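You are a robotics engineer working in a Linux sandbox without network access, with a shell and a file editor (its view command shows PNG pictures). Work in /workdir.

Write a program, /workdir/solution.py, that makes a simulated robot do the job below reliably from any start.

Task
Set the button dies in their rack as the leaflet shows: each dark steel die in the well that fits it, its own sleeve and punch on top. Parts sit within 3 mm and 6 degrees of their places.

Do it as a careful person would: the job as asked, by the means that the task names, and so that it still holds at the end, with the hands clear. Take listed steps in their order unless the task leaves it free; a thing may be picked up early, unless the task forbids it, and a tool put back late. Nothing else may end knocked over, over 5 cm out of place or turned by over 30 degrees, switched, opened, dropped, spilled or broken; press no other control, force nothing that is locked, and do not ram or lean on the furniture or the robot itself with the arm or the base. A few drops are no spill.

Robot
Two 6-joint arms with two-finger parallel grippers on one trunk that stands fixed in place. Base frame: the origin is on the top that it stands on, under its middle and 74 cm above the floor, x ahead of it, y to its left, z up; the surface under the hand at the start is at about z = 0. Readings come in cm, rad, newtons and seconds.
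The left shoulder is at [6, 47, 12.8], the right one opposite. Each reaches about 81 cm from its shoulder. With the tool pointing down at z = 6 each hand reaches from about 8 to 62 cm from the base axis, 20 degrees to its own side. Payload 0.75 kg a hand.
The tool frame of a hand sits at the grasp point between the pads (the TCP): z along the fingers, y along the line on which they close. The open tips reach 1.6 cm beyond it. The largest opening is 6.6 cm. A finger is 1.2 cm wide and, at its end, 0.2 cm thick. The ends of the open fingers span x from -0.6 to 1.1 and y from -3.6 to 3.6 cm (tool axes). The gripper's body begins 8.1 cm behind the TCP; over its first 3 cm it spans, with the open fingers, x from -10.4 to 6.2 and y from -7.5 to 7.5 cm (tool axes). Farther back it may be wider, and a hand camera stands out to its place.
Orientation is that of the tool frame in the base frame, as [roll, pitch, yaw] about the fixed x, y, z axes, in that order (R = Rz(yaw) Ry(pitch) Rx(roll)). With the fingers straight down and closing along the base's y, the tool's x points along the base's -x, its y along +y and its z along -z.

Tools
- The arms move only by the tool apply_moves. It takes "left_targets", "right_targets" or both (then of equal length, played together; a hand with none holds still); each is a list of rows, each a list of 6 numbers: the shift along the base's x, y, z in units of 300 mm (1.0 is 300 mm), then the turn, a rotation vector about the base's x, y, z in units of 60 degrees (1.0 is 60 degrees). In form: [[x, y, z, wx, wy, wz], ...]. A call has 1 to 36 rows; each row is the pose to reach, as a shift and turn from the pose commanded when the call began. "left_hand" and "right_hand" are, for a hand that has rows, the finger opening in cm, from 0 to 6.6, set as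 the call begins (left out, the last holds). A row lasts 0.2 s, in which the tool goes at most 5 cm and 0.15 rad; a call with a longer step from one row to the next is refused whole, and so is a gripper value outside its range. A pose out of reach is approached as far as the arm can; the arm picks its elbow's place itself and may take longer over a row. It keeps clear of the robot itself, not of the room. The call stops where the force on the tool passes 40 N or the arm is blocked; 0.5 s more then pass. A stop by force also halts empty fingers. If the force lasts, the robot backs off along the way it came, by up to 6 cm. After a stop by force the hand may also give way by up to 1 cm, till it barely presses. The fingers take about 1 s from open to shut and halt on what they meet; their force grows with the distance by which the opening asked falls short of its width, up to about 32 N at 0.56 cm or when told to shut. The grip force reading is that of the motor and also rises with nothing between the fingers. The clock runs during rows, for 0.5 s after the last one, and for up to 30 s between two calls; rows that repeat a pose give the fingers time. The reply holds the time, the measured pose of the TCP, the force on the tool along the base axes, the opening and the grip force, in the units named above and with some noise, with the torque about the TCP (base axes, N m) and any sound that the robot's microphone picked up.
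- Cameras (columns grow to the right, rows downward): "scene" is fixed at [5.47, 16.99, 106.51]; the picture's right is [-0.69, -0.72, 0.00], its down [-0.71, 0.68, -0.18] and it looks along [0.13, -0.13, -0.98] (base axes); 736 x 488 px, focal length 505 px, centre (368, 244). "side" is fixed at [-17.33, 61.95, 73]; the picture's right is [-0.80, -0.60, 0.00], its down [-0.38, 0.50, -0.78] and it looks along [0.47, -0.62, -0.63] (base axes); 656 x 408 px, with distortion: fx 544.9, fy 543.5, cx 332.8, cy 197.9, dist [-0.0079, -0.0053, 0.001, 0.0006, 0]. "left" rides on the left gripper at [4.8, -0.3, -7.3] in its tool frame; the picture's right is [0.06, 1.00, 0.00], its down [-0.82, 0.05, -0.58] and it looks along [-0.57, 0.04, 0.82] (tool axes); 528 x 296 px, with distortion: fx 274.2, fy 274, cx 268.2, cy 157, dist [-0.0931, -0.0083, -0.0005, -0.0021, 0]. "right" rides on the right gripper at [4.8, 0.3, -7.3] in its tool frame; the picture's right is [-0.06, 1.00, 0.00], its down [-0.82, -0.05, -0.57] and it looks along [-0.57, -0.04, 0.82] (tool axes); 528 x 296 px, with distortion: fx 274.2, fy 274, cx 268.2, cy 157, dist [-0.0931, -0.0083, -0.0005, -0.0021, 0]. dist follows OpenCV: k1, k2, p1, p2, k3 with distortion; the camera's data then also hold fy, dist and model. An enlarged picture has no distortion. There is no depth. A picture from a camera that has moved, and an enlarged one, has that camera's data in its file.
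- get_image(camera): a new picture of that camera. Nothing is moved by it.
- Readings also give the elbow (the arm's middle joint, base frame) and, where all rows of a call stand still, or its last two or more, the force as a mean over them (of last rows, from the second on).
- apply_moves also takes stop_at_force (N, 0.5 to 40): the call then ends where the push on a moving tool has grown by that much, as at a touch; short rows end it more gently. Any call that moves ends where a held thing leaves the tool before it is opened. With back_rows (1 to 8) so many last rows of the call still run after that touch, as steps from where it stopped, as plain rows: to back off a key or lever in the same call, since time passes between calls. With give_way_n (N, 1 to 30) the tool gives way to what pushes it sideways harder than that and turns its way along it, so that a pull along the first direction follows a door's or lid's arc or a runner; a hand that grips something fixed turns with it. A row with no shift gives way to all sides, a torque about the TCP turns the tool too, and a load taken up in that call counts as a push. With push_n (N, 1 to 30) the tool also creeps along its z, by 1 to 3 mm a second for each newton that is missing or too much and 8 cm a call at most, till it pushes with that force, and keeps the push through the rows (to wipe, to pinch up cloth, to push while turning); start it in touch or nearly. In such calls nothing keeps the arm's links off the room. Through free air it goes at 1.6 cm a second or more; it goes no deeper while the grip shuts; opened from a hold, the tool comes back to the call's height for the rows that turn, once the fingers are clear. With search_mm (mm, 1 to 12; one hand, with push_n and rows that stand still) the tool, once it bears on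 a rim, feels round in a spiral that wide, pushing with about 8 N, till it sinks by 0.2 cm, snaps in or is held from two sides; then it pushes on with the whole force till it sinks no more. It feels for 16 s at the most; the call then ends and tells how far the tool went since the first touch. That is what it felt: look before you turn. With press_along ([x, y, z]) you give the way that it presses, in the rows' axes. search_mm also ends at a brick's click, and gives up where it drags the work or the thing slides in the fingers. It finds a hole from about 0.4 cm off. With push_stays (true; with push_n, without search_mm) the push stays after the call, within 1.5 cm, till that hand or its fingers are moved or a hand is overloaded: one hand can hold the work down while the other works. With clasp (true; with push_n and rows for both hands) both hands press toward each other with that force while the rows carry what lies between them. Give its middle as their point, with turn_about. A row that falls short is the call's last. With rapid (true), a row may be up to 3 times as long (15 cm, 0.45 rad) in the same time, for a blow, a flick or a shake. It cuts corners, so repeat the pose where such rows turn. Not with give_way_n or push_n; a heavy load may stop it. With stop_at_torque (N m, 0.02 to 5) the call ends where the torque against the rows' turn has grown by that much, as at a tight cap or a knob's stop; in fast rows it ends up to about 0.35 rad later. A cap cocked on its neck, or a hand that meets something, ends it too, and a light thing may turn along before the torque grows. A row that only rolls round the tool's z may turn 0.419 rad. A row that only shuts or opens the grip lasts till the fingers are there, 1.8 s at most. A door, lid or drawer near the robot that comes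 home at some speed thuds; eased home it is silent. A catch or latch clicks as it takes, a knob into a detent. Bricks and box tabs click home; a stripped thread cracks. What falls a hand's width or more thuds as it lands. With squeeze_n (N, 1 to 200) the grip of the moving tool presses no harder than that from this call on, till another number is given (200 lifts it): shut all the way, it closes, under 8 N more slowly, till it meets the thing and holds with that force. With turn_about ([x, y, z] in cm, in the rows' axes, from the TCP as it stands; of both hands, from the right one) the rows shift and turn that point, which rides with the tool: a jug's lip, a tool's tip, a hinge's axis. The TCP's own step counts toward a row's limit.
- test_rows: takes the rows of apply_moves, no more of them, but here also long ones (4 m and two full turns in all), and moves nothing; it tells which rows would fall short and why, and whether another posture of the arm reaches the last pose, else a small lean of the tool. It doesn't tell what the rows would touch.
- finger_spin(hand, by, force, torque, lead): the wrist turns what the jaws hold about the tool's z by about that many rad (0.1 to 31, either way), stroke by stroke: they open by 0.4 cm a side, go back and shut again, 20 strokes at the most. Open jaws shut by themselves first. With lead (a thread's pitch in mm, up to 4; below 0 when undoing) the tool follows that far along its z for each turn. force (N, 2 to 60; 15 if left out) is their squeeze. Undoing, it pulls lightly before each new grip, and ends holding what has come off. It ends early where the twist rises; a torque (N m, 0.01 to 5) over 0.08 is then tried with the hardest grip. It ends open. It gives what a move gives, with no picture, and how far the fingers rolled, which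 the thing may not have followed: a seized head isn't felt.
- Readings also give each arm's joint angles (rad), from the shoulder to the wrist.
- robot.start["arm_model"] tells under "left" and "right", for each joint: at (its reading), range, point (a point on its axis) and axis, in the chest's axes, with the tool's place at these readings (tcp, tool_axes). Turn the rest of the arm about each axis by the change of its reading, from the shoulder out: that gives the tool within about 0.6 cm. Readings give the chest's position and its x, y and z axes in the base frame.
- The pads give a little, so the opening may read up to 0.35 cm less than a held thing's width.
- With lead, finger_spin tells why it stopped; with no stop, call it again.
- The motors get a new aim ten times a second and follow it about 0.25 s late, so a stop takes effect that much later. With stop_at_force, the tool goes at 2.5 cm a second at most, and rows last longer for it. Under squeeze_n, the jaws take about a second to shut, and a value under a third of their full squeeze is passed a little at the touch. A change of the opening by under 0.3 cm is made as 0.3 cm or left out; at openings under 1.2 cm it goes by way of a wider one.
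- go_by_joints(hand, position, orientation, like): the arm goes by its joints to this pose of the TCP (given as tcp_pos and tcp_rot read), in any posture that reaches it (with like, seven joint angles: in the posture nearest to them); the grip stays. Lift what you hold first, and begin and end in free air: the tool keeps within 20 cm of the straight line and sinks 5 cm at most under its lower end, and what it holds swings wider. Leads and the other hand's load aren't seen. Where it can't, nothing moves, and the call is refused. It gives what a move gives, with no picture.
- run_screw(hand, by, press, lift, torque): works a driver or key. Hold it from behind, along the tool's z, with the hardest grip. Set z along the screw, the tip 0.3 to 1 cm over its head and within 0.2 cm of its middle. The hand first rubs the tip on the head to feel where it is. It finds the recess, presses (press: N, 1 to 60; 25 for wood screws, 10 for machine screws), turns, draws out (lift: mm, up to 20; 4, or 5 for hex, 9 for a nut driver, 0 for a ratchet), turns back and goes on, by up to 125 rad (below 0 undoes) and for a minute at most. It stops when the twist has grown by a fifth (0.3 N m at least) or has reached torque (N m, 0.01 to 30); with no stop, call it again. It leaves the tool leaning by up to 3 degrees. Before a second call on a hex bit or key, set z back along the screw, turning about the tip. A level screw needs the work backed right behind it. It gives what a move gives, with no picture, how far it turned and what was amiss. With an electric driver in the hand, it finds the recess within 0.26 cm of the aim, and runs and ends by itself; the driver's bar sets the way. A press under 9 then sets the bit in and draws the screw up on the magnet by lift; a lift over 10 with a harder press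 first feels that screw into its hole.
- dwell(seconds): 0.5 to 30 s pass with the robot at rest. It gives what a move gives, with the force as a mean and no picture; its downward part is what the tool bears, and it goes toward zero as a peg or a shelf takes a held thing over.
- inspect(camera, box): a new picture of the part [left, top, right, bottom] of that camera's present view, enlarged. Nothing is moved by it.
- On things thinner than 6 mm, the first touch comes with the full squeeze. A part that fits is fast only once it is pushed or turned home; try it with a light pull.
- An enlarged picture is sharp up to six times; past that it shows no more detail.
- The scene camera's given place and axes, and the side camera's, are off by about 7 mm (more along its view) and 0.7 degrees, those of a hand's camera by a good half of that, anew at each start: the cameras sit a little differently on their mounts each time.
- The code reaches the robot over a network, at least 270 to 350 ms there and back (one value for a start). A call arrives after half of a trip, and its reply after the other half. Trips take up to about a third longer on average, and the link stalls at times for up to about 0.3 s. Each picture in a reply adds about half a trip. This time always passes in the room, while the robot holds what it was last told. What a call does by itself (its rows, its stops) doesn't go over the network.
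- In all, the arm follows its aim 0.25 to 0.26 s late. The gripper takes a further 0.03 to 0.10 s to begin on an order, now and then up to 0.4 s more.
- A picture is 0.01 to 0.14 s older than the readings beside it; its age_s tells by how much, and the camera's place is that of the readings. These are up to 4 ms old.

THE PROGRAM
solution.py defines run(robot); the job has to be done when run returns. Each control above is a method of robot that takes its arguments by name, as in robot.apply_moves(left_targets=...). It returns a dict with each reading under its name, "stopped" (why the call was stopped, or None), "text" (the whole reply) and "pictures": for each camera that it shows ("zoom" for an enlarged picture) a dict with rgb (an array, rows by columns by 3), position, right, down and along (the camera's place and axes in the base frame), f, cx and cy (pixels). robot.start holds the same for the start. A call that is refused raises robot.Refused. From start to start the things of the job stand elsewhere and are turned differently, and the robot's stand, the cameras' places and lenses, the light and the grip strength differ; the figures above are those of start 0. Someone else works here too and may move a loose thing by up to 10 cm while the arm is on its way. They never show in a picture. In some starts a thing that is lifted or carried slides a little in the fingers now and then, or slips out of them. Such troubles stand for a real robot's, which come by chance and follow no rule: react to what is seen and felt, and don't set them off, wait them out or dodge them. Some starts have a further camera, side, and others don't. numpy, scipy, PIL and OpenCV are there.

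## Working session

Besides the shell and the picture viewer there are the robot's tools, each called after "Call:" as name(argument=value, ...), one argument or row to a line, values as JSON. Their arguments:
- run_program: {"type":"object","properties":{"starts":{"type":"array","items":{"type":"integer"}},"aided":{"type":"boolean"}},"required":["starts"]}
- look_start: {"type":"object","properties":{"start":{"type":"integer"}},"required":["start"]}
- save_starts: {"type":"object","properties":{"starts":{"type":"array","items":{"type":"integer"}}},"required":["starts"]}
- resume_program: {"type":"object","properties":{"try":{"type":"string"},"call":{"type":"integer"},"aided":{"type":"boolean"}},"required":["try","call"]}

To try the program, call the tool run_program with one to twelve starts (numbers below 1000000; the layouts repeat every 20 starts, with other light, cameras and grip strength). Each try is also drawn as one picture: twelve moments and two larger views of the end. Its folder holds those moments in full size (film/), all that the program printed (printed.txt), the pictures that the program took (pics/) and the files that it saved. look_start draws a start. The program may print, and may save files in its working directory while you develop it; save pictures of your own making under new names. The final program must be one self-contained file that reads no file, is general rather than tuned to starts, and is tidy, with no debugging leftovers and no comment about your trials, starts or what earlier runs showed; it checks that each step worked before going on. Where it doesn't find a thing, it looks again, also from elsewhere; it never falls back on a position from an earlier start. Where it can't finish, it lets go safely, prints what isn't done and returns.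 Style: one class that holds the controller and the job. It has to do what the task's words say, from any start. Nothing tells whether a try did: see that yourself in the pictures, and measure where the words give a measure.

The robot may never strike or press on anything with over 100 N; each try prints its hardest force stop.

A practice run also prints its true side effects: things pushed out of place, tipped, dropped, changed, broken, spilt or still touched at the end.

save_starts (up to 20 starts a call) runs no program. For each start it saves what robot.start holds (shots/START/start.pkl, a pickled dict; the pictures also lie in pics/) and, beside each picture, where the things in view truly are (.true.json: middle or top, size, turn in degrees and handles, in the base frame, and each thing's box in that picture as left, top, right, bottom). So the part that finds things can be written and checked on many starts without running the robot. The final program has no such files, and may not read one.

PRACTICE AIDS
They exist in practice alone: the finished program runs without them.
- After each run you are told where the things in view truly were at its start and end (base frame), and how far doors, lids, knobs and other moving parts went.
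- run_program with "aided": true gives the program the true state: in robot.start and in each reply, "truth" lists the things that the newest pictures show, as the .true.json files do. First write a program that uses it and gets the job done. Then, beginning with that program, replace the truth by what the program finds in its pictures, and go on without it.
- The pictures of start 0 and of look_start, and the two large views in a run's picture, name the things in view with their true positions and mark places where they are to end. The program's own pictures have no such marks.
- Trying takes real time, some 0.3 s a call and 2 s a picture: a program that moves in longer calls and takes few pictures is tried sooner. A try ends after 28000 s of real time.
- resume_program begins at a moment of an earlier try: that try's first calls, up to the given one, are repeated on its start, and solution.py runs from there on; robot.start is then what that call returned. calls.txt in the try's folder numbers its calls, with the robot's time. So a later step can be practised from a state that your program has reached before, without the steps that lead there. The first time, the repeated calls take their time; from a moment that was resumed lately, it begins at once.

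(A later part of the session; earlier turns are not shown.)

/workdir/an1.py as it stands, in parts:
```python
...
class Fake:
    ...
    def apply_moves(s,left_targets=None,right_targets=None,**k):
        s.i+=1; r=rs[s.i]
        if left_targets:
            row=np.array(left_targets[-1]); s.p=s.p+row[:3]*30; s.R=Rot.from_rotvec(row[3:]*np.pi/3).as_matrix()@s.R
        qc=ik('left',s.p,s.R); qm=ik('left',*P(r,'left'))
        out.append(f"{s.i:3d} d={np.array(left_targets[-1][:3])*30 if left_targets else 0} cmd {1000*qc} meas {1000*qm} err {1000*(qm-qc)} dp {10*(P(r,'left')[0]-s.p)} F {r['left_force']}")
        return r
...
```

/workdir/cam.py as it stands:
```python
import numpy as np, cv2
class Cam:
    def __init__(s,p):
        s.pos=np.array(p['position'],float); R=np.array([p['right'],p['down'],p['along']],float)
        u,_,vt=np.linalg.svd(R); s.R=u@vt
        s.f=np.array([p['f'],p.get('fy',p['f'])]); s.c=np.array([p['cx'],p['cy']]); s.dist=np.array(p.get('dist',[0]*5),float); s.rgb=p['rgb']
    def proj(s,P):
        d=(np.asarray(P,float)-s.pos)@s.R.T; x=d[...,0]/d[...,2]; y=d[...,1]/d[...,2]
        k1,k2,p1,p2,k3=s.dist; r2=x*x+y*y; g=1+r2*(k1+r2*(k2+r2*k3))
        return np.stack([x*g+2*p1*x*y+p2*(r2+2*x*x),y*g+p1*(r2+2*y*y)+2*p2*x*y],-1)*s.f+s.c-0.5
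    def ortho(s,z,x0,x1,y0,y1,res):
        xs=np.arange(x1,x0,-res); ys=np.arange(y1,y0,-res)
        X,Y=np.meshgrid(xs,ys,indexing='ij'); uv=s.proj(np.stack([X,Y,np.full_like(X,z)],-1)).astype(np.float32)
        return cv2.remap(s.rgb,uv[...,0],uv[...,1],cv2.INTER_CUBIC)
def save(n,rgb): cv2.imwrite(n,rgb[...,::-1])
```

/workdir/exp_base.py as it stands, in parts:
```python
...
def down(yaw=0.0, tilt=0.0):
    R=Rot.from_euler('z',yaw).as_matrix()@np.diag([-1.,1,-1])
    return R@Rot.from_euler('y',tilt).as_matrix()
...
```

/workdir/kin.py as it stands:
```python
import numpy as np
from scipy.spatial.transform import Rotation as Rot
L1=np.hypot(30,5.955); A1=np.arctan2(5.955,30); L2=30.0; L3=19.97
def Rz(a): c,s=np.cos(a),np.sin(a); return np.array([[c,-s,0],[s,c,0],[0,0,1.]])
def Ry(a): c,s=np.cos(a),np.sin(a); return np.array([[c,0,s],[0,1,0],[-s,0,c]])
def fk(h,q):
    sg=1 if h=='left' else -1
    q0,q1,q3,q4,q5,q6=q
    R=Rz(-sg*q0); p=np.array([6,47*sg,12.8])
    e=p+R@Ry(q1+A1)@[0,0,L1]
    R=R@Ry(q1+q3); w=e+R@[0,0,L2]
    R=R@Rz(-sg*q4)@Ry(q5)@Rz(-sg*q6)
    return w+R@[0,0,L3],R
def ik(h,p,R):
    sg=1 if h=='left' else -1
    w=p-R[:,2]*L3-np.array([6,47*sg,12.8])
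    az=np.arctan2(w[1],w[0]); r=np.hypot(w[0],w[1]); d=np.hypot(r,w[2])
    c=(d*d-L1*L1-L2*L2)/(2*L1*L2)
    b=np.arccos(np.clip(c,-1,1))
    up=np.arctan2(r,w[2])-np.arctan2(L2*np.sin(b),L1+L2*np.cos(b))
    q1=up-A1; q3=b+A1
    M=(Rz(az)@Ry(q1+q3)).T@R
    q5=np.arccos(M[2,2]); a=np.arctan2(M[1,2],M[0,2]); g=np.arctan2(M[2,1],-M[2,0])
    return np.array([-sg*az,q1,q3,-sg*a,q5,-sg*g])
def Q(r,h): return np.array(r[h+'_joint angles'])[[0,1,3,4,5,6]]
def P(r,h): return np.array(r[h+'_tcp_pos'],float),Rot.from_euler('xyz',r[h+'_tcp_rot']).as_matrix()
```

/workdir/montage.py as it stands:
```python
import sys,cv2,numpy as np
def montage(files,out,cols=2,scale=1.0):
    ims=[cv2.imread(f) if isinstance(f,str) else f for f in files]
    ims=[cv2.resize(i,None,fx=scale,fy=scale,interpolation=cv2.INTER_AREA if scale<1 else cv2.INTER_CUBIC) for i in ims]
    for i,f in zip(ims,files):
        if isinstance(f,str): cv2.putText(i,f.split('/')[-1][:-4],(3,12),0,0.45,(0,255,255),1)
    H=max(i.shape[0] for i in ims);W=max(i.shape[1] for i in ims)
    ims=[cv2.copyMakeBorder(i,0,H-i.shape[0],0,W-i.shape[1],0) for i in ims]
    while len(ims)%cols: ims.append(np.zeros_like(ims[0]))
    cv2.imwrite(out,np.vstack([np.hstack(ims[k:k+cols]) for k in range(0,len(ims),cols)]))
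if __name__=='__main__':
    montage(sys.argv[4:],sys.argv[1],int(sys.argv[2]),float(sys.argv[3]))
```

View /workdir/view/a.png

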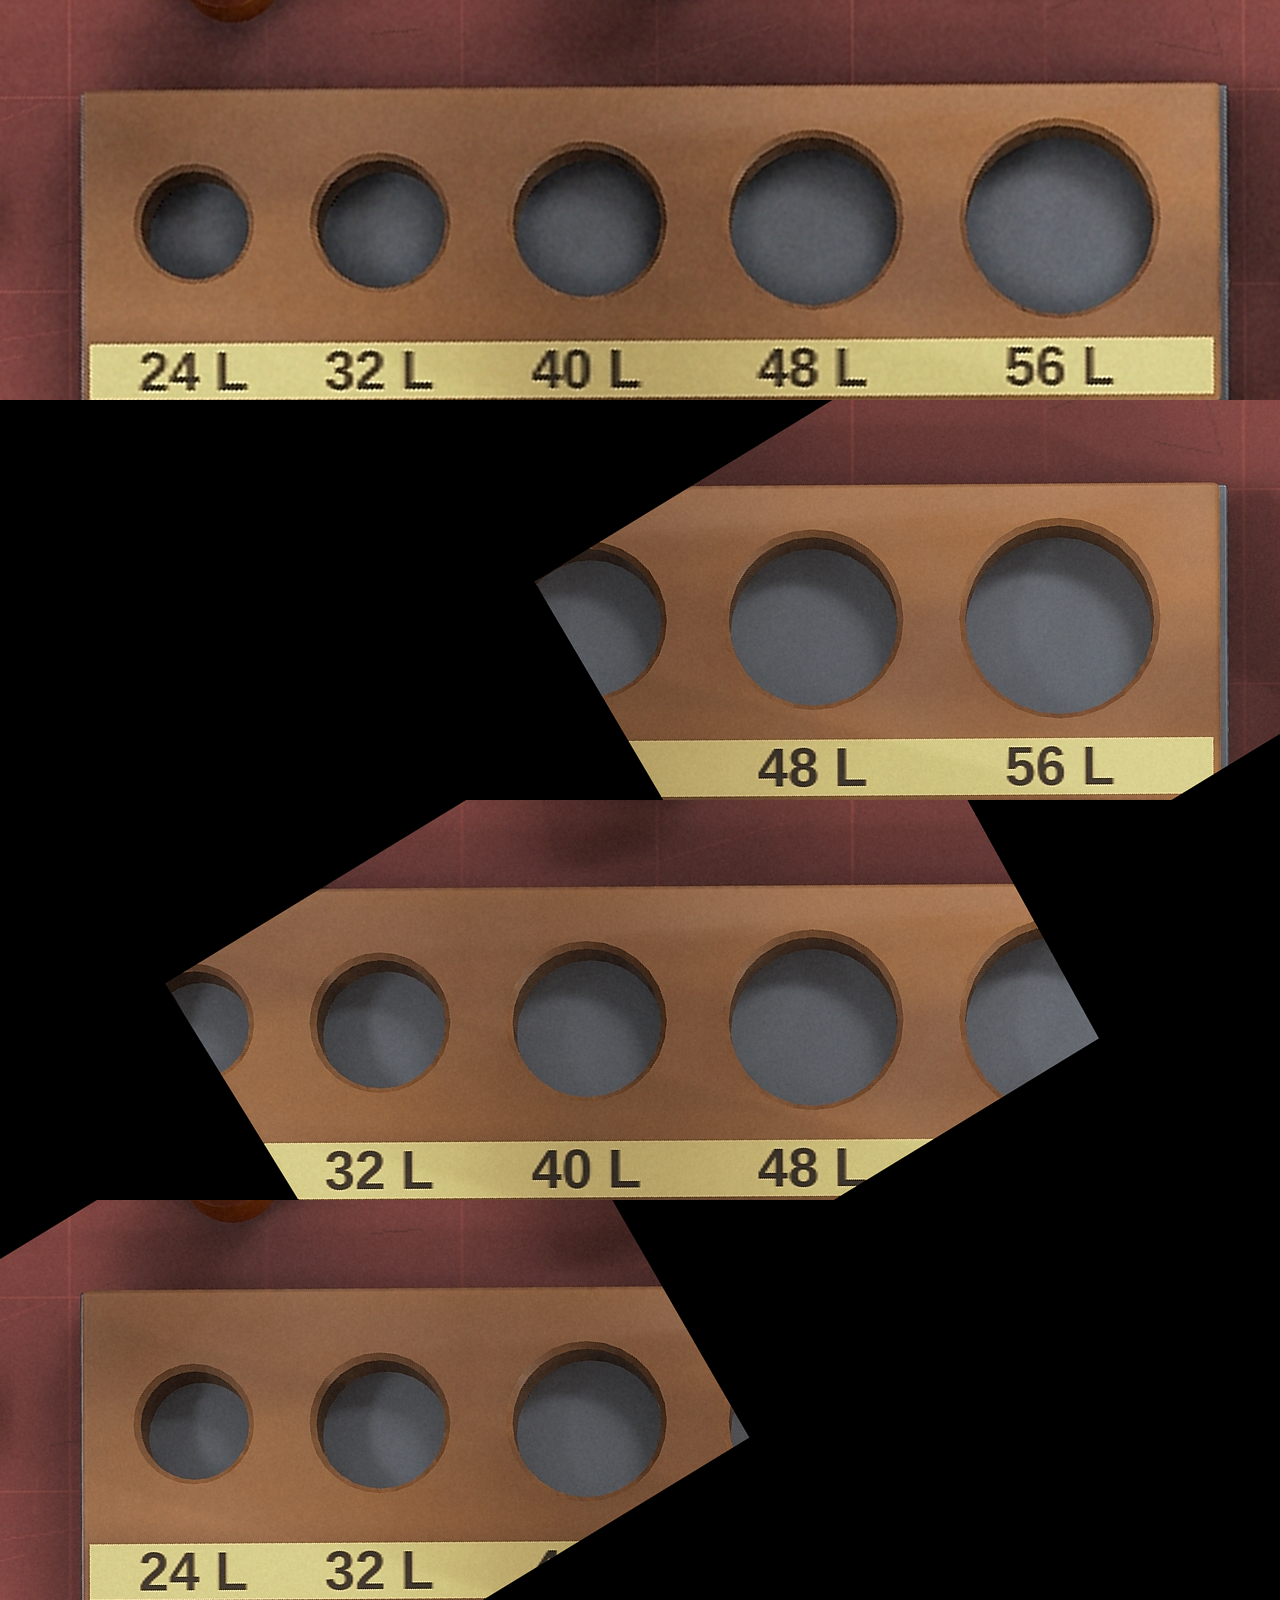

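```bash
cd /workdir; cat > vis0.py <<'EOF'
import numpy as np, cv2
from scipy.spatial.transform import Rotation as Rot
from cam import Cam, save
D=np.array([2.6,3.1,3.6,4.1,4.6]); WY=11.42-np.r_[0,np.cumsum([4.65,5.15,5.65,6.15])]
def circle(c,r,n=48):
    a=np.arange(n)*2*np.pi/n
    return np.array(c)+r*np.stack([np.cos(a),np.sin(a),0*a],1),np.stack([-np.sin(a),np.cos(a),0*a],1)
def line(a,b,step=0.3):
    a,b=np.array(a,float),np.array(b,float); n=max(2,int(np.linalg.norm(b-a)/step)); t=(np.arange(n)+.5)/n
    return a+t[:,None]*(b-a),np.tile((b-a)/np.linalg.norm(b-a),(n,1))
def rack_edges():
    E=[circle([0.7,y,0],d/2+0.2) for y,d in zip(WY,D)]
    E+=[line([-2.32,-14,0],[-2.32,14,0]),line([-3.72,-14,0],[-3.72,14,0]),line([4,-14,0],[4,14,0]),line([-2,14.15,0],[3.8,14.15,0]),line([-2,-14.15,0],[3.8,-14.15,0])]
    return np.vstack([e[0] for e in E]),np.vstack([e[1] for e in E])
def fit(c,P,T,R,t,sig,sched=(24,16,10,6,4,3,2,2),mask=None):
    img=cv2.GaussianBlur(np.sqrt(c.rgb.astype(np.float32)+4),(0,0),0.8)
    H,W=img.shape[:2]; x=np.zeros(6); R0,t0=R,t
    for rad in sched:
      for rep in range(2):
        X=P@R.T+t; uv=c.proj(X); tt=c.proj(X+0.01*T@R.T)-uv; n=np.stack([-tt[:,1],tt[:,0]],1); n/=np.linalg.norm(n,axis=1)[:,None]
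        s=np.arange(-rad-1,rad+1.01,0.5); G=(uv[:,None]+s[None,:,None]*n[:,None]).astype(np.float32)
        pr=cv2.remap(img,G[...,0],G[...,1],cv2.INTER_LINEAR,borderMode=cv2.BORDER_REPLICATE)
        g=np.linalg.norm(pr[:,4:]-pr[:,:-4],axis=2); s=s[2:-2]
        pk=(g>=np.roll(g,1,1))&(g>=np.roll(g,-1,1)); pk[:,0]=pk[:,-1]=False
        sc=np.where(pk,np.minimum(g,2)*np.exp(-0.5*(s/(rad*0.6))**2),0); k=sc.argmax(1); i=np.arange(len(k)); k=np.clip(k,1,len(s)-2)
        a,b,cc=g[i,k-1],g[i,k],g[i,k+1]; d=s[k]+0.5*np.clip(0.5*(a-cc)/np.minimum(a-2*b+cc,-1e-6),-1,1)
        ok=(uv[:,0]>2)&(uv[:,0]<W-3)&(uv[:,1]>2)&(uv[:,1]<H-3)&(((X-c.pos)@c.R[2])>2)&(np.abs(((X-c.pos)@c.R[0])/((X-c.pos)@c.R[2]))<1.2)
        if mask is not None: ok&=~mask[np.clip(uv[:,1].astype(int),0,H-1),np.clip(uv[:,0].astype(int),0,W-1)]
        w=ok*(sc.max(1)>0.1)*np.minimum(b,1.)
        J=np.zeros((len(P),6))
        for j in range(3):
            e=np.eye(3)[j]; J[:,j]=((c.proj(X+0.01*e)-uv)*n).sum(1)/0.01; J[:,3+j]=((c.proj(X+0.001*np.cross(e,X-t))-uv)*n).sum(1)/0.001
        dx=np.zeros(6); so=max(0.5,rad/4)
        for it in range(5):
            ww=w/(1+((d-J@dx)/so)**2)**2/so**2/8
            dx=np.linalg.solve(J.T@(J*ww[:,None])+np.diag(1/sig**2),J.T@(ww*d)-x/sig**2)
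        x=x+dx; t=t+dx[:3]; R=Rot.from_rotvec(dx[3:]).as_matrix()@R
    return R,t,uv,w>0,d
def draw(c,uv,ok,k=1.0):
    im=cv2.resize(c.rgb,None,fx=k,fy=k)
    for (u,v),o in zip(uv,ok):
        if o: cv2.circle(im,(int((u+.5)*k),int((v+.5)*k)),1,(0,255,0),-1)
    return im
EOF
cat > an3.py <<'EOF'
import pickle,numpy as np,cv2
from vis0 import *
from kin import *
from montage import montage
np.set_printoptions(precision=2,suppress=True,linewidth=200)
log=pickle.load(open('runs/004_start0/log.pkl','rb'))
PP,T=rack_edges(); ims=[]
for tag,r in log:
    if 'left_tcp_pos' in r: last=r
    if 'left' in r['pictures'] and tag!='start':
        c=Cam(r['pictures']['left']); t0=np.array([30,-2,3.4])
        m=(c.rgb.max(2)<50); m=cv2.morphologyEx(m.astype(np.uint8),cv2.MORPH_OPEN,np.ones((7,7))); m[:105]=0; m=cv2.dilate(m,np.ones((15,15)))>0
        R,t,uv,ok,d=fit(c,PP,T,np.eye(3),t0,np.array([1,1,1,.06,.06,.06]),mask=m)
        p,Rt=P(last,'left')
        ptrue=R.T@(p-t)+t0
        print(tag,p,Q(last,'left'),'dp',ptrue-p,'drot',np.degrees(Rot.from_matrix(R.T).as_rotvec()),'med',np.median(np.abs(d[ok])).round(2),ok.sum(),last['left_force'])
        ims.append(draw(c,uv,ok)[...,::-1].copy())
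montage(ims[-15:-3],'view/a.png',3)
EOF
python3 an3.py
```

```text
pic [31.12  4.88 15.95] [ 1.03  0.47  1.13 -0.    1.54  1.03] dp [-0.67  0.47  0.58] drot [-0.89 -1.34  0.3 ] med 0.39 300 [-0.7, 0.8, 0.7]
step [31.35  4.85 16.  ] [ 1.03  0.47  1.12 -0.    1.53  1.03] dp [-0.43  0.09  0.81] drot [ 0.13 -0.07  0.46] med 0.39 270 [-3.2, 6.4, -1.9]
step [31.21  4.74 15.98] [1.03 0.47 1.12 0.   1.53 1.03] dp [-0.63  0.57  0.5 ] drot [-1.19 -1.21  0.2 ] med 0.41 278 [1.2, -1.1, 1.9]
step [30.79  4.71 15.63] [1.04 0.47 1.13 0.   1.53 1.04] dp [-0.43  0.15  0.79] drot [-0.03 -0.19  0.47] med 0.34 329 [2.8, -5.2, 1.9]
step [30.86  4.74 15.66] [1.04 0.47 1.13 0.   1.53 1.04] dp [-0.53  0.23  0.74] drot [-0.19 -0.64  0.43] med 0.37 322 [-2.5, 4.4, -1.5]
step [31.05  4.95 15.5 ] [1.03 0.47 1.14 0.   1.53 1.03] dp [-0.72  0.45  0.55] drot [-0.87 -1.52  0.28] med 0.38 285 [2.1, -5.3, 0.8]
step [31.13  4.81 15.85] [1.03 0.47 1.13 0.   1.53 1.03] dp [-0.66  0.51  0.57] drot [-0.91 -1.24  0.27] med 0.4 291 [-3.6, 4.3, -2.3]
step [31.09  4.5  15.95] [1.04 0.48 1.11 0.   1.54 1.04] dp [-0.71  0.47  0.55] drot [-0.93 -1.48  0.29] med 0.39 284 [-3.9, 7.5, -1.5]
step [31.04  4.54 15.66] [1.04 0.48 1.12 0.   1.54 1.04] dp [-0.46  0.08  0.85] drot [ 0.17 -0.27  0.44] med 0.39 294 [2.3, -5.5, 1.9]
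step [31.03  4.68 15.68] [1.04 0.48 1.12 0.   1.54 1.03] dp [-0.66  0.63  0.49] drot [-1.28 -1.25  0.23] med 0.39 296 [0.5, -0.3, -1.6]
step [31.06  4.65 15.67] [1.04 0.48 1.12 0.   1.54 1.03] dp [-0.69  0.4   0.61] drot [-0.69 -1.41  0.3 ] med 0.39 292 [3.1, -4.8, 1.9]
step [31.06  4.65 15.3 ] [1.04 0.48 1.13 0.   1.52 1.03] dp [-0.62  0.59  0.52] drot [-1.19 -1.22  0.21] med 0.38 283 [2.8, -4.4, 2.2]
step [31.    4.73 15.41] [1.04 0.48 1.13 0.   1.53 1.03] dp [-0.68  0.42  0.58] drot [-0.74 -1.43  0.29] med 0.37 308 [-2.3, 2.6, -2.1]
pic [30.97  4.94 12.14] [1.03 0.48 1.24 0.   1.41 1.03] dp [-0.59  0.37  0.59] drot [-0.52 -1.13  0.37] med 0.37 281 [1.2, -2.4, 1.7]
pic [31.    4.98  7.98] [1.03 0.51 1.33 0.   1.29 1.03] dp [-0.52  0.37  0.58] drot [-0.73 -0.96  0.35] med 0.33 225 [0.0, -0.6, 2.2]
pic [31.01  5.04  5.85] [1.03 0.54 1.36 0.   1.24 1.03] dp [-0.51  0.38  0.61] drot [-0.67 -1.03  0.33] med 0.37 203 [0.8, -1.0, 2.1]
pic [31.    5.03  9.98] [1.03 0.5  1.28 0.   1.36 0.23] dp [-0.26  0.55  0.46] drot [-0.63 -2.96  0.54] med 0.17 193 [0.4, -0.8, -2.8]
pic [31.2   4.89 10.54] [ 1.03  0.5   1.27  0.01  1.37 -0.55] dp [-0.07  0.18  0.38] drot [-1.42 -4.24  0.57] med 0.4 314 [2.7, -5.5, 1.2]
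pic [30.98  4.93  9.43] [ 1.04  0.52  1.27 -0.    1.37  1.84] dp [-0.81 -0.2   0.51] drot [ 0.1  -1.94  0.47] med 0.26 164 [2.7, -5.6, -0.1]
pic [30.99  4.96  9.95] [ 1.04  0.5   1.28 -0.    1.36  2.61] dp [-0.94 -0.4   0.49] drot [ 0.08 -4.23  0.37] med 0.41 178 [4.3, -6.6, -1.7]
pic [30.88 -4.08  8.57] [1.11 0.92 0.58 0.01 1.67 1.11] dp [-0.49  0.3   0.73] drot [-0.64 -0.75  0.35] med 0.36 293 [6.3, -13.8, 1.3]
pic [30.93 12.05 10.43] [0.95 0.29 1.61 0.   1.24 0.95] dp [-0.59  0.36  0.45] drot [-0.68 -1.67  0.32] med 0.38 208 [3.3, -4.2, 0.3]
pic [31.   12.1  10.44] [0.95 0.29 1.61 0.01 1.24 0.94] dp [-0.62  0.37  0.45] drot [-0.76 -1.67  0.33] med 0.38 205 [-0.1, 0.1, -1.5]
pic [31.06 12.13 10.42] [0.95 0.29 1.61 0.   1.24 0.94] dp [-0.63  0.37  0.37] drot [-1.05 -2.06  0.22] med 0.38 190 [2.4, -1.8, 0.7]
pic [31.   12.14 10.41] [0.95 0.29 1.61 0.01 1.24 0.94] dp [-0.61  0.4   0.4 ] drot [-1.02 -1.74  0.2 ] med 0.35 194 [-0.1, 0.5, -1.3]
```

View /workdir/view/a.png

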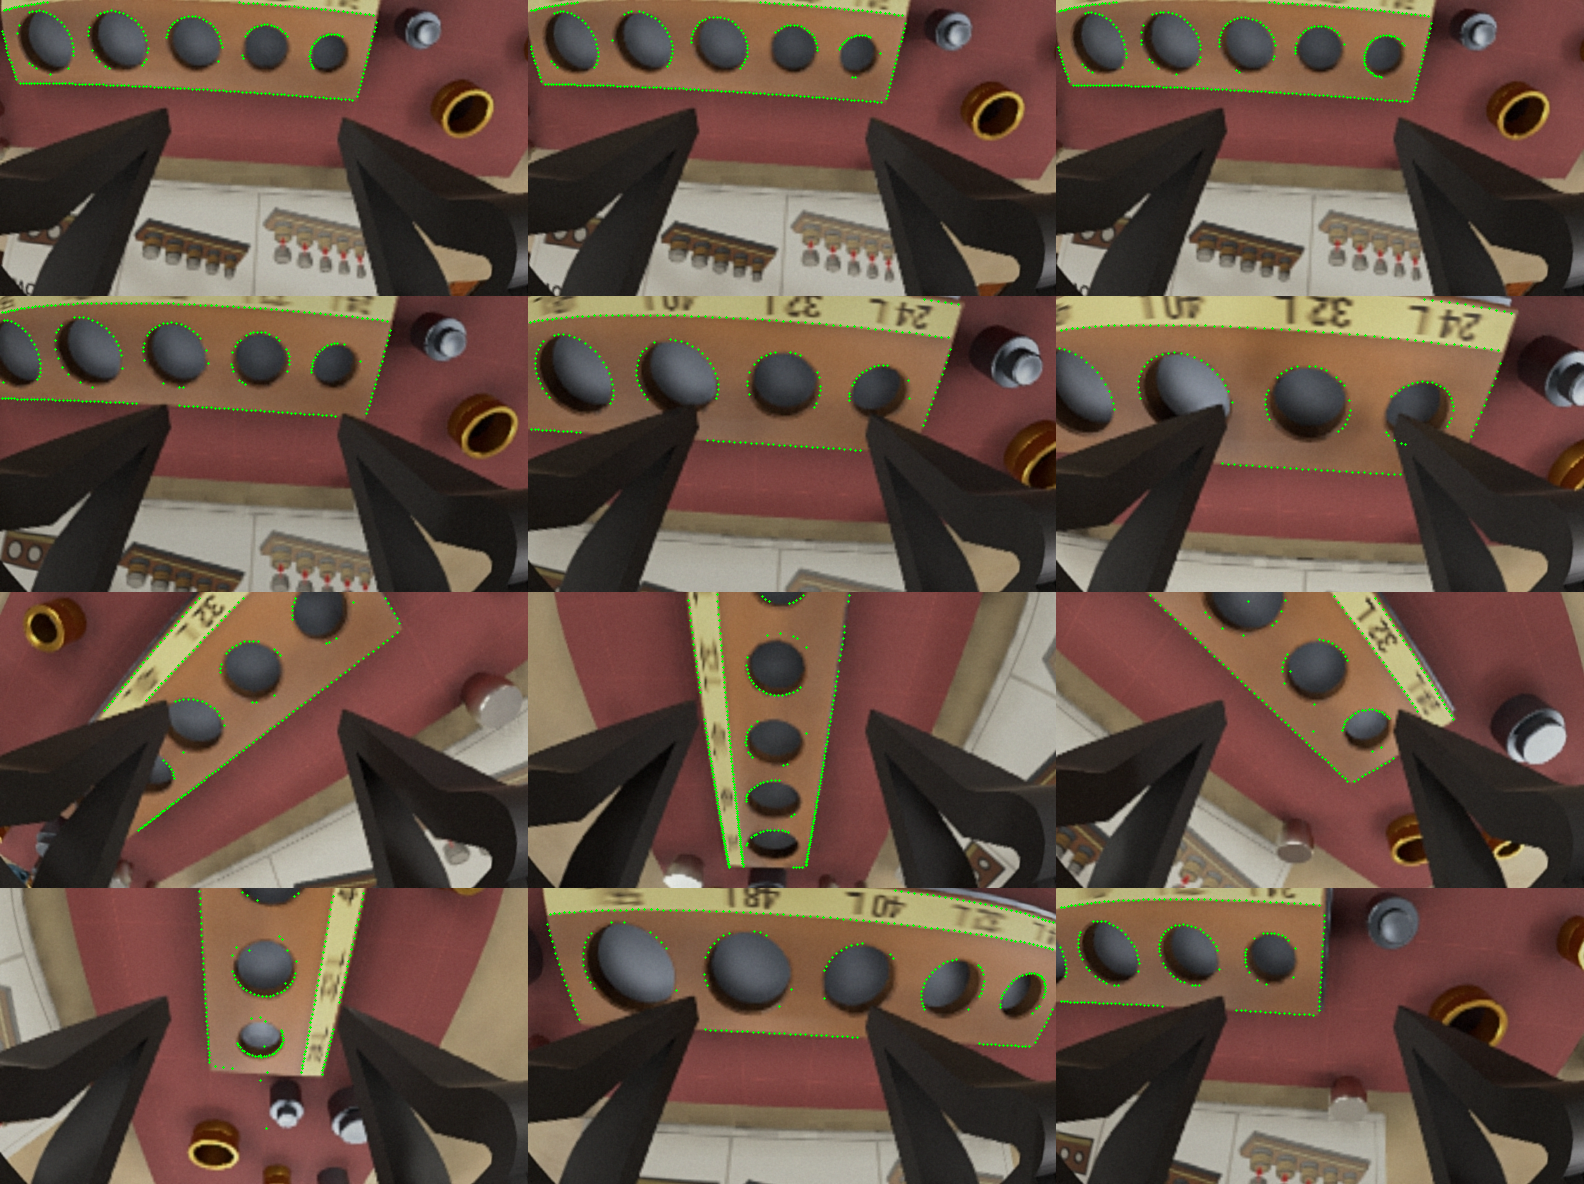

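```bash
cd /workdir; P=runs/003_start13/pics; python3 montage.py view/a.png 2 1.5 $P/010_zoom.png $P/011_zoom.png $P/000_left.png $P/000_right.png; python3 -c "
import pickle,numpy as np
from kin import *
np.set_printoptions(precision=2,suppress=True,linewidth=200)
for s in range(20):
    r=pickle.load(open(f'shots/{s}/start.pkl','rb'))
    o=[]
    for h in ('left','right'):
        p,R=P(r,h); c=r['pictures'][h]
        o+=[R.T@(c['position']-p),R.T@c['along'],R.T@c['right'],c['f'],c['cx'],c['cy'],c['dist'][0]]
    print(s,*o[:7],'|',*o[7:11]); c=r['pictures']['scene']; print('     scene',c['position'],c['f'],c.get('dist'),list(r['pictures']),P(r,'left')[0],P(r,'right')[0])
"
```

```text
0 [ 4.86 -0.25 -7.26] [-0.57  0.03  0.82] [0.06 1.   0.  ] 274.2 268.2 157.0 -0.0931 | [ 4.81  0.24 -7.33] [-0.57 -0.04  0.82] [-0.06  1.    0.  ] 274.2
     scene [  5.47  16.99 106.51] 504.7 None ['scene', 'right', 'left', 'side'] [33.05 12.3  22.73] [ 32.41 -13.96  26.92]
1 [ 4.88 -0.24 -7.24] [-0.57  0.03  0.82] [0.06 1.   0.  ] 274.2 268.2 157.0 -0.0931 | [ 4.78  0.22 -7.35] [-0.57 -0.04  0.82] [-0.06  1.    0.  ] 274.2
     scene [-10.87 -25.02 135.78] 670.4 None ['scene', 'right', 'left', 'side'] [33.27 11.72 26.18] [ 30.77 -17.26  27.1 ]
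2 [ 4.68 -0.25 -7.28] [-0.57  0.03  0.82] [ 0.06  1.   -0.  ] 274.2 268.2 157.0 -0.0931 | [ 4.79  0.32 -7.31] [-0.57 -0.03  0.82] [-0.06  1.   -0.  ] 274.2
     scene [ 19.73  35.12 139.41] 621.3 None ['scene', 'right', 'left', 'side'] [31.37 16.12 22.8 ] [33.81 -9.99 22.78]
3 [ 4.8  -0.19 -7.27] [-0.57  0.03  0.82] [0.06 1.   0.  ] 274.2 268.2 157.0 -0.0931 | [ 4.84  0.3  -7.32] [-0.57 -0.03  0.82] [-0.06  1.   -0.  ] 274.2
     scene [ -3.43  -5.79 100.7 ] 670.4 None ['scene', 'right', 'left', 'side'] [31.82 15.34 22.79] [ 32.81 -12.96  26.41]
4 [ 4.88 -0.31 -7.25] [-0.57  0.03  0.82] [0.06 1.   0.  ] 274.2 268.2 157.0 -0.0931 | [ 4.76  0.24 -7.32] [-0.58 -0.04  0.82] [-0.06  1.    0.  ] 274.2
     scene [ -7.73 -16.89 102.34] 670.4 None ['scene', 'right', 'left', 'side'] [33.21 11.74 22.78] [ 30.77 -17.38  29.7 ]
5 [ 4.87 -0.27 -7.26] [-0.57  0.04  0.82] [ 0.06  1.   -0.  ] 274.2 268.2 157.0 -0.0931 | [ 4.81  0.23 -7.31] [-0.57 -0.03  0.82] [-0.06  1.   -0.  ] 274.2
     scene [ 53.19  14.41 140.86] 670.4 None ['scene', 'right', 'left', 'side'] [33.88  9.7  22.7 ] [ 29.09 -20.03  28.24]
6 [ 4.84 -0.37 -7.24] [-0.57  0.03  0.82] [ 0.06  1.   -0.  ] 274.2 268.2 157.0 -0.0931 | [ 4.73  0.23 -7.34] [-0.57 -0.03  0.82] [-0.06  1.   -0.  ] 274.2
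     scene [ 3.05 12.04 98.5 ] 564.6 None ['scene', 'right', 'left', 'side'] [35.12 22.61 22.85] [ 33.75 -10.43  25.44]
7 [ 4.71 -0.36 -7.25] [-0.58  0.03  0.82] [0.06 1.   0.  ] 274.2 268.2 157.0 -0.0931 | [ 4.72  0.28 -7.33] [-0.57 -0.03  0.82] [-0.06  1.    0.  ] 274.2
     scene [ -0.79  -8.5  102.71] 650.7 None ['scene', 'right', 'left', 'side'] [32.   14.8  22.79] [ 31.56 -15.65  22.8 ]
8 [ 4.86 -0.34 -7.24] [-0.57  0.03  0.82] [0.06 1.   0.  ] 274.2 268.2 157.0 -0.0931 | [ 4.75  0.22 -7.31] [-0.57 -0.03  0.82] [-0.06  1.   -0.  ] 274.2
     scene [ -0.62   3.08 102.3 ] 582.5 None ['scene', 'right', 'left', 'side'] [31.76 15.32 24.86] [ 33.02 -12.36  22.77]
9 [ 4.69 -0.33 -7.23] [-0.57  0.03  0.82] [0.06 1.   0.  ] 274.2 268.2 157.0 -0.0931 | [ 4.74  0.3  -7.31] [-0.58 -0.04  0.82] [-0.06  1.    0.  ] 274.2
     scene [-12.09   8.82  98.55] 496.8 None ['scene', 'right', 'left', 'side'] [33.23 11.67 22.76] [ 30.74 -17.37  28.38]
10 [ 4.71 -0.31 -7.24] [-0.58  0.03  0.82] [0.06 1.   0.  ] 274.2 268.2 157.0 -0.0931 | [ 4.74  0.36 -7.33] [-0.57 -0.03  0.82] [-0.06  1.    0.  ] 274.2
     scene [ -6.48  -9.53 100.63] 670.4 None ['scene', 'right', 'left', 'side'] [33.11 12.08 22.75] [ 31.32 -16.23  22.84]
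11 [ 4.83 -0.21 -7.23] [-0.57  0.03  0.82] [ 0.06  1.   -0.  ] 274.2 268.2 157.0 -0.0931 | [ 4.78  0.25 -7.33] [-0.57 -0.04  0.82] [-0.06  1.   -0.  ] 274.2
     scene [ 71.05  23.28 132.54] 670.4 None ['scene', 'right', 'left', 'side'] [31.09 16.78 25.02] [28.55 -4.25 26.92]
12 [ 4.66 -0.31 -7.27] [-0.57  0.03  0.82] [ 0.06  1.   -0.  ] 274.2 268.2 157.0 -0.0931 | [ 4.75  0.33 -7.33] [-0.57 -0.03  0.82] [-0.06  1.   -0.  ] 274.2
     scene [ -1.78  13.13 104.84] 488.8 None ['scene', 'right', 'left', 'side'] [32.37 13.97 22.79] [ 33.61 -10.82  22.7 ]
13 [ 4.85 -0.23 -7.24] [-0.57  0.04  0.82] [ 0.06  1.   -0.  ] 274.2 268.2 157.0 -0.0931 | [ 4.83  0.25 -7.33] [-0.58 -0.04  0.82] [-0.06  1.    0.  ] 274.2
     scene [ -1.2   -2.69 103.72] 670.4 None ['scene', 'right', 'left', 'side'] [32.97 12.45 22.74] [ 34.6  -23.32  22.84]
14 [ 4.64 -0.35 -7.26] [-0.57  0.03  0.82] [0.06 1.   0.  ] 274.2 268.2 157.0 -0.0931 | [ 4.74  0.36 -7.31] [-0.57 -0.03  0.82] [-0.06  1.    0.  ] 274.2
     scene [ 49.34 -20.66 102.56] 528.1 None ['scene', 'right', 'left', 'side'] [32.53 13.57 22.78] [ 33.35 -11.37  22.76]
15 [ 4.65 -0.35 -7.23] [-0.57  0.04  0.82] [ 0.06  1.   -0.  ] 274.2 268.2 157.0 -0.0931 | [ 4.74  0.36 -7.34] [-0.57 -0.04  0.82] [-0.06  1.    0.  ] 274.2
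     scene [ -3.42 -14.82 136.9 ] 670.4 None ['scene', 'right', 'left', 'side'] [31.9  27.09 26.36] [34.65 -6.78 22.63]
16 [ 4.66 -0.32 -7.25] [-0.57  0.03  0.82] [ 0.06  1.   -0.  ] 274.2 268.2 157.0 -0.0931 | [ 4.78  0.33 -7.32] [-0.57 -0.03  0.82] [-0.06  1.    0.  ] 274.2
     scene [ -7.05  13.41 103.81] 628.5 None ['scene', 'right', 'left', 'side'] [32.85 12.82 22.82] [ 30.37 -17.99  28.16]
17 [ 4.84 -0.2  -7.28] [-0.57  0.04  0.82] [ 0.06  1.   -0.  ] 274.2 268.2 157.0 -0.0931 | [ 4.81  0.25 -7.29] [-0.57 -0.03  0.82] [-0.06  1.   -0.  ] 274.2
     scene [ -3.36  -3.57 105.  ] 630.1 None ['scene', 'right', 'left', 'side'] [27.99  6.94 27.75] [ 32.18 -14.43  26.5 ]
18 [ 4.68 -0.3  -7.21] [-0.58  0.03  0.82] [ 0.06  1.   -0.  ] 274.2 268.2 157.0 -0.0931 | [ 4.74  0.35 -7.33] [-0.57 -0.04  0.82] [-0.06  1.    0.  ] 274.2
     scene [-14.47   3.6  134.95] 670.4 None ['scene', 'right', 'left', 'side'] [28.69 20.74 31.41] [ 33.06 -12.13  22.77]
19 [ 4.66 -0.25 -7.24] [-0.57  0.03  0.82] [0.06 1.   0.  ] 274.2 268.2 157.0 -0.0931 | [ 4.78  0.35 -7.35] [-0.57 -0.04  0.82] [-0.06  1.    0.  ] 274.2
     scene [ 34.38 -14.31 104.03] 544.4 None ['scene', 'right', 'left', 'side'] [36.13 20.89 22.84] [ 33.78 -10.04  22.67]
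```

View /workdir/view/a.png

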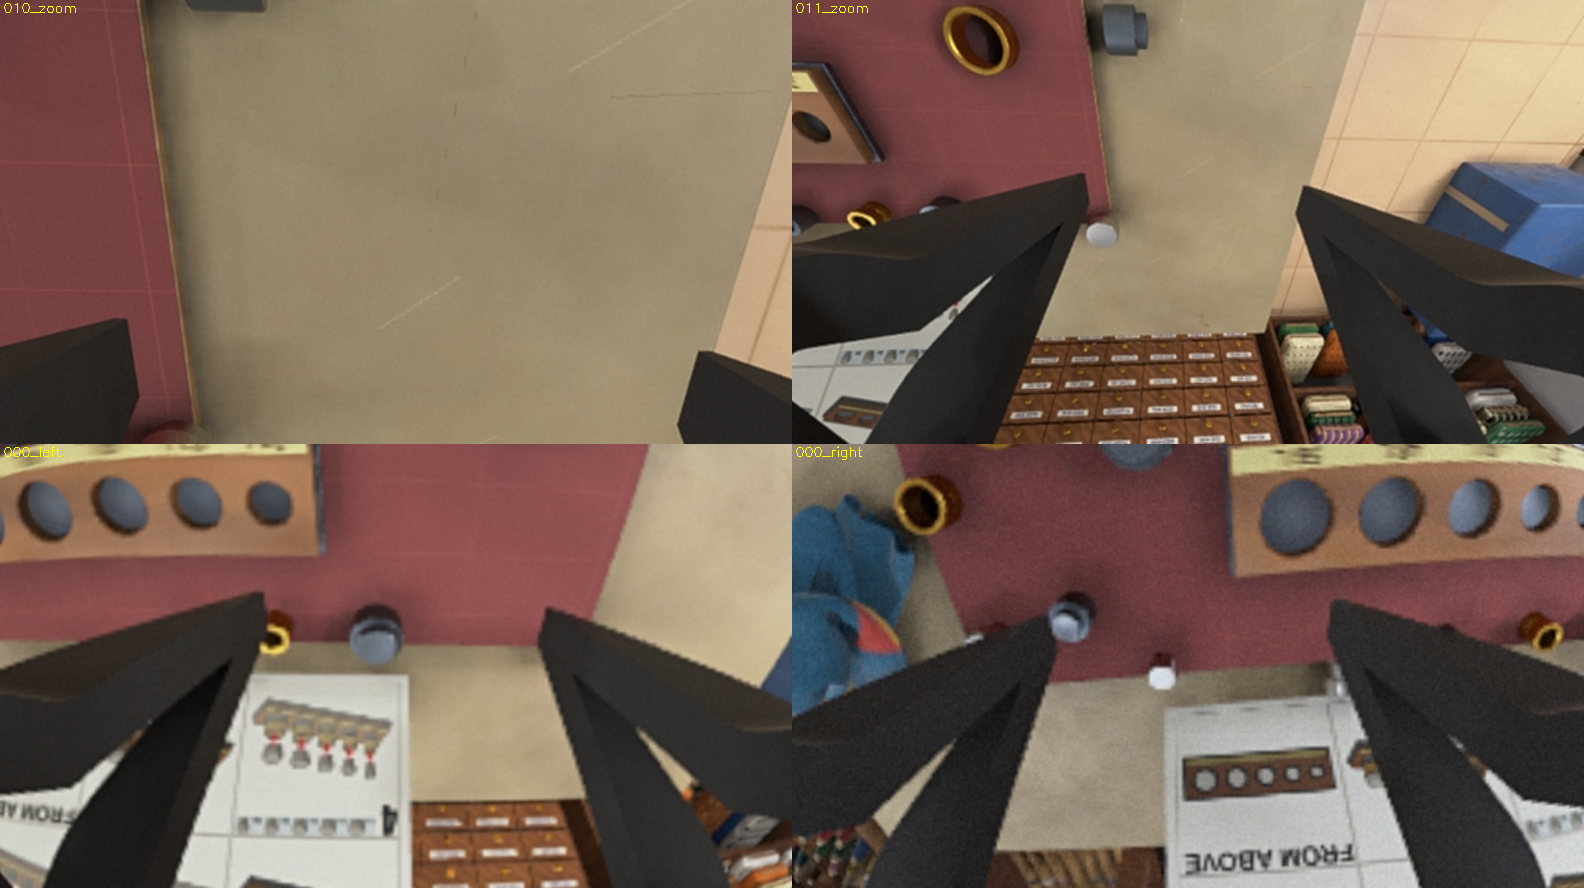

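```bash
cd /workdir; cat > an4.py <<'EOF'
import pickle,numpy as np,cv2
from kin import *
from montage import montage
np.set_printoptions(precision=3,suppress=True,linewidth=200)
for f in ('runs/004_start0/log.pkl','runs/005_start7/log.pkl'):
  log=pickle.load(open(f,'rb'))
  for tag,r in log:
    if 'left_tcp_pos' in r: last=r
    if 'left' in r['pictures']:
        p,R=P(last,'left'); c=r['pictures']['left']
        print(tag,R.T@(c['position']-p),R.T@c['along'],R.T@c['right'],r.get('taken'))
ims=[]
for s in range(20):
    r=pickle.load(open(f'shots/{s}/start.pkl','rb'))
    ims.append(r['pictures']['left']['rgb'][60:200,100:440,::-1].copy())
montage(ims,'view/a.png',4)
EOF
python3 an4.py
```

```text
start [ 4.861 -0.245 -7.255] [-0.575  0.035  0.818] [0.061 0.998 0.001] None
pic [ 4.884 -0.224 -7.244] [-0.575  0.034  0.818] [0.06  0.998 0.001] 
step [ 4.879 -0.263 -7.253] [-0.575  0.034  0.818] [0.061 0.998 0.001] 
step [ 4.869 -0.213 -7.243] [-0.573  0.034  0.819] [0.061 0.998 0.001] 
step [ 4.885 -0.23  -7.24 ] [-0.574  0.033  0.818] [0.06  0.998 0.002] 
step [ 4.865 -0.244 -7.249] [-0.574  0.034  0.818] [0.06  0.998 0.001] 
step [ 4.85 -0.21 -7.24] [-0.575  0.034  0.818] [0.06  0.998 0.001] 
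step [ 4.848 -0.251 -7.233] [-0.575  0.034  0.817] [0.06  0.998 0.001] 
step [ 4.834 -0.289 -7.272] [-0.575  0.034  0.817] [0.06  0.998 0.   ] 
step [ 4.856 -0.224 -7.229] [-0.574  0.034  0.818] [ 0.059  0.998 -0.   ] 
step [ 4.844 -0.24  -7.261] [-0.575  0.033  0.817] [0.06  0.998 0.001] 
step [ 4.865 -0.244 -7.239] [-0.573  0.034  0.818] [0.06  0.998 0.001] 
step [ 4.866 -0.219 -7.219] [-0.573  0.033  0.819] [0.06  0.998 0.002] 
step [ 4.85  -0.232 -7.26 ] [-0.574  0.034  0.818] [ 0.06   0.998 -0.   ] 
pic [ 4.86  -0.21  -7.239] [-0.575  0.033  0.818] [0.059 0.998 0.002] 
pic [ 4.846 -0.21  -7.249] [-0.573  0.034  0.819] [0.06  0.998 0.001] 
pic [ 4.86  -0.244 -7.24 ] [-0.575  0.035  0.818] [0.062 0.998 0.001] 
pic [ 4.897 -0.314 -7.265] [-0.575  0.035  0.818] [ 0.06   0.998 -0.001] 
pic [ 4.833 -0.37  -7.213] [-0.574  0.036  0.818] [ 0.06   0.998 -0.001] 
pic [ 4.703 -0.218 -7.203] [-0.57   0.034  0.821] [0.059 0.998 0.   ] 
pic [ 4.749 -0.183 -7.284] [-0.574  0.034  0.818] [0.06  0.998 0.001] 
pic [ 4.847 -0.235 -7.245] [-0.575  0.034  0.817] [0.061 0.998 0.002] 
pic [ 4.869 -0.244 -7.242] [-0.575  0.033  0.817] [0.061 0.998 0.002] 
pic [ 4.863 -0.236 -7.242] [-0.574  0.034  0.818] [0.06  0.998 0.001] 
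pic [ 4.889 -0.199 -7.252] [-0.575  0.034  0.817] [0.06  0.998 0.   ] 
pic [ 4.867 -0.256 -7.262] [-0.575  0.035  0.817] [0.061 0.998 0.001] 
start [ 4.708 -0.36  -7.254] [-0.575  0.033  0.818] [0.06  0.998 0.002] None
pic [ 4.697 -0.376 -7.156] [-0.575  0.034  0.817] [0.061 0.998 0.002] 
pic [ 4.694 -0.366 -7.209] [-0.575  0.035  0.817] [0.061 0.998 0.001] 
pic [ 4.719 -0.364 -7.162] [-0.575  0.034  0.817] [0.06  0.998 0.001] 
pic [ 4.695 -0.373 -7.172] [-0.575  0.034  0.818] [0.061 0.998 0.002] 
pic [ 4.684 -0.389 -7.151] [-0.575  0.033  0.818] [0.061 0.998 0.003] 
```

View /workdir/view/a.png

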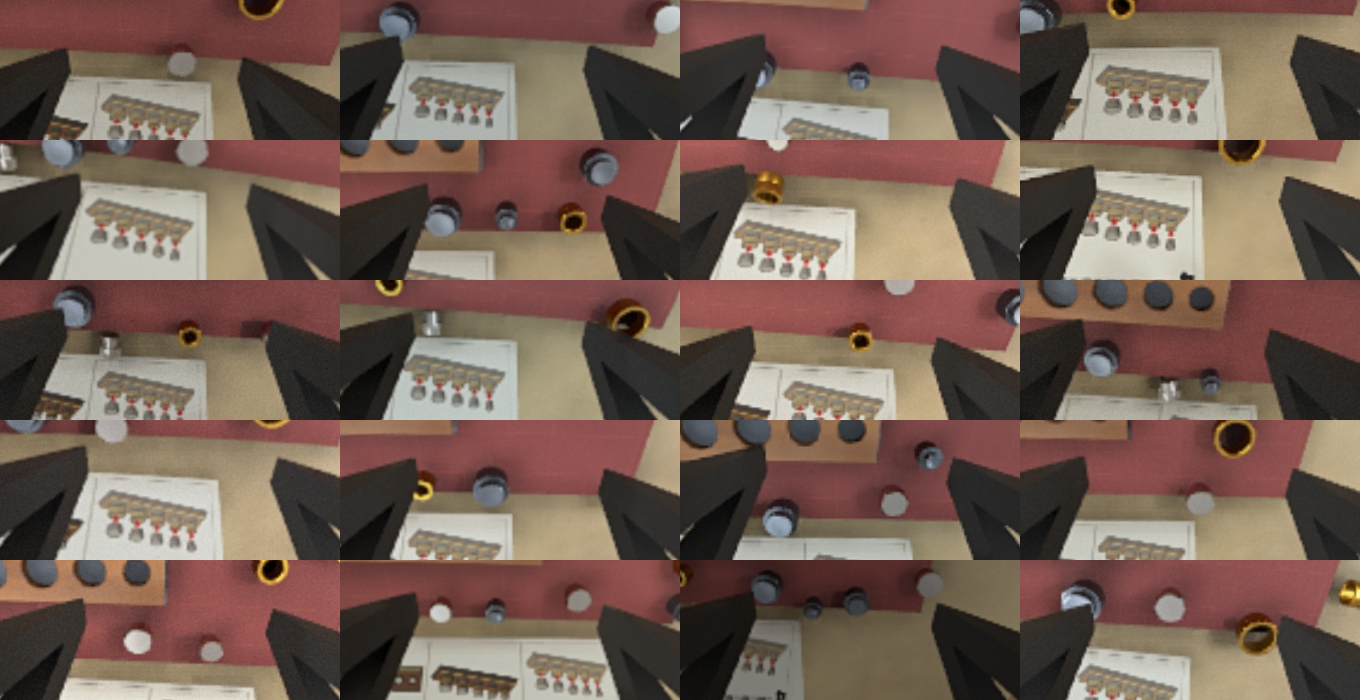

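```bash
cd /workdir; cat exp_base.py > solution.py; cat >> solution.py <<'EOF'
def run(robot):
    rng=np.random.default_rng(1); log=[(None,robot.start)]
    cmd={h:[np.array(robot.start[h+'_tcp_pos'],float),Rot.from_euler('xyz',robot.start[h+'_tcp_rot']).as_matrix()] for h in('left','right')}
    def go(T,hold=0,step=3.,**k):
        ds={h:(T[h][0]-cmd[h][0],Rot.from_matrix(T[h][1]@cmd[h][1].T).as_rotvec()) for h in T}
        n=int(max(max(1,np.ceil(np.linalg.norm(d)/step),np.ceil(np.linalg.norm(w)/0.13)) for d,w in ds.values()))
        r=robot.apply_moves(**{h+'_targets':[list(np.r_[d/30,w/(np.pi/3)]*min(1,i/n)) for i in range(1,n+1+hold)] for h,(d,w) in ds.items()},**k)
        for h in T: cmd[h]=list(T[h])
        r.pop('truth',None); log.append(({h:tuple(cmd[h]) for h in cmd},r,hold,step))
        if r['stopped']: print(r['stopped'])
    for k in range(14):
        T={}
        for h,sg in(('left',1),('right',-1)):
            T[h]=(np.array([rng.uniform(20,36),sg*rng.uniform(14,35) if (k%2==0)==(sg>0) else sg*rng.uniform(2,14),16.]),down(-sg*rng.uniform(0,1.5)))
        if abs(T['left'][0][1]-T['right'][0][1])<30:
            h='left' if k%2==0 else 'right'; T[h][0][1]=np.sign(T[h][0][1])*32
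        go(T); go(T,hold=2); go(T,hold=5)
        for i in range(3):
            T={h:(T[h][0]-[0,0,1.5],T[h][1]) for h in T}; go(T,step=rng.choice([0.5,3]))
        for i in range(12):
            s=rng.choice([0.1,0.2,0.4,0.8])
            T={h:(T[h][0]+rng.normal(size=3)*s*[1,1,0.6],T[h][1]) for h in T}; go(T,hold=int(rng.choice([0,0,2])))
        T={h:(T[h][0]+[0,0,4],T[h][1]) for h in T}; go(T)
    pickle.dump(log,open('log.pkl','wb'))
EOF
```

```text
(no output)
```

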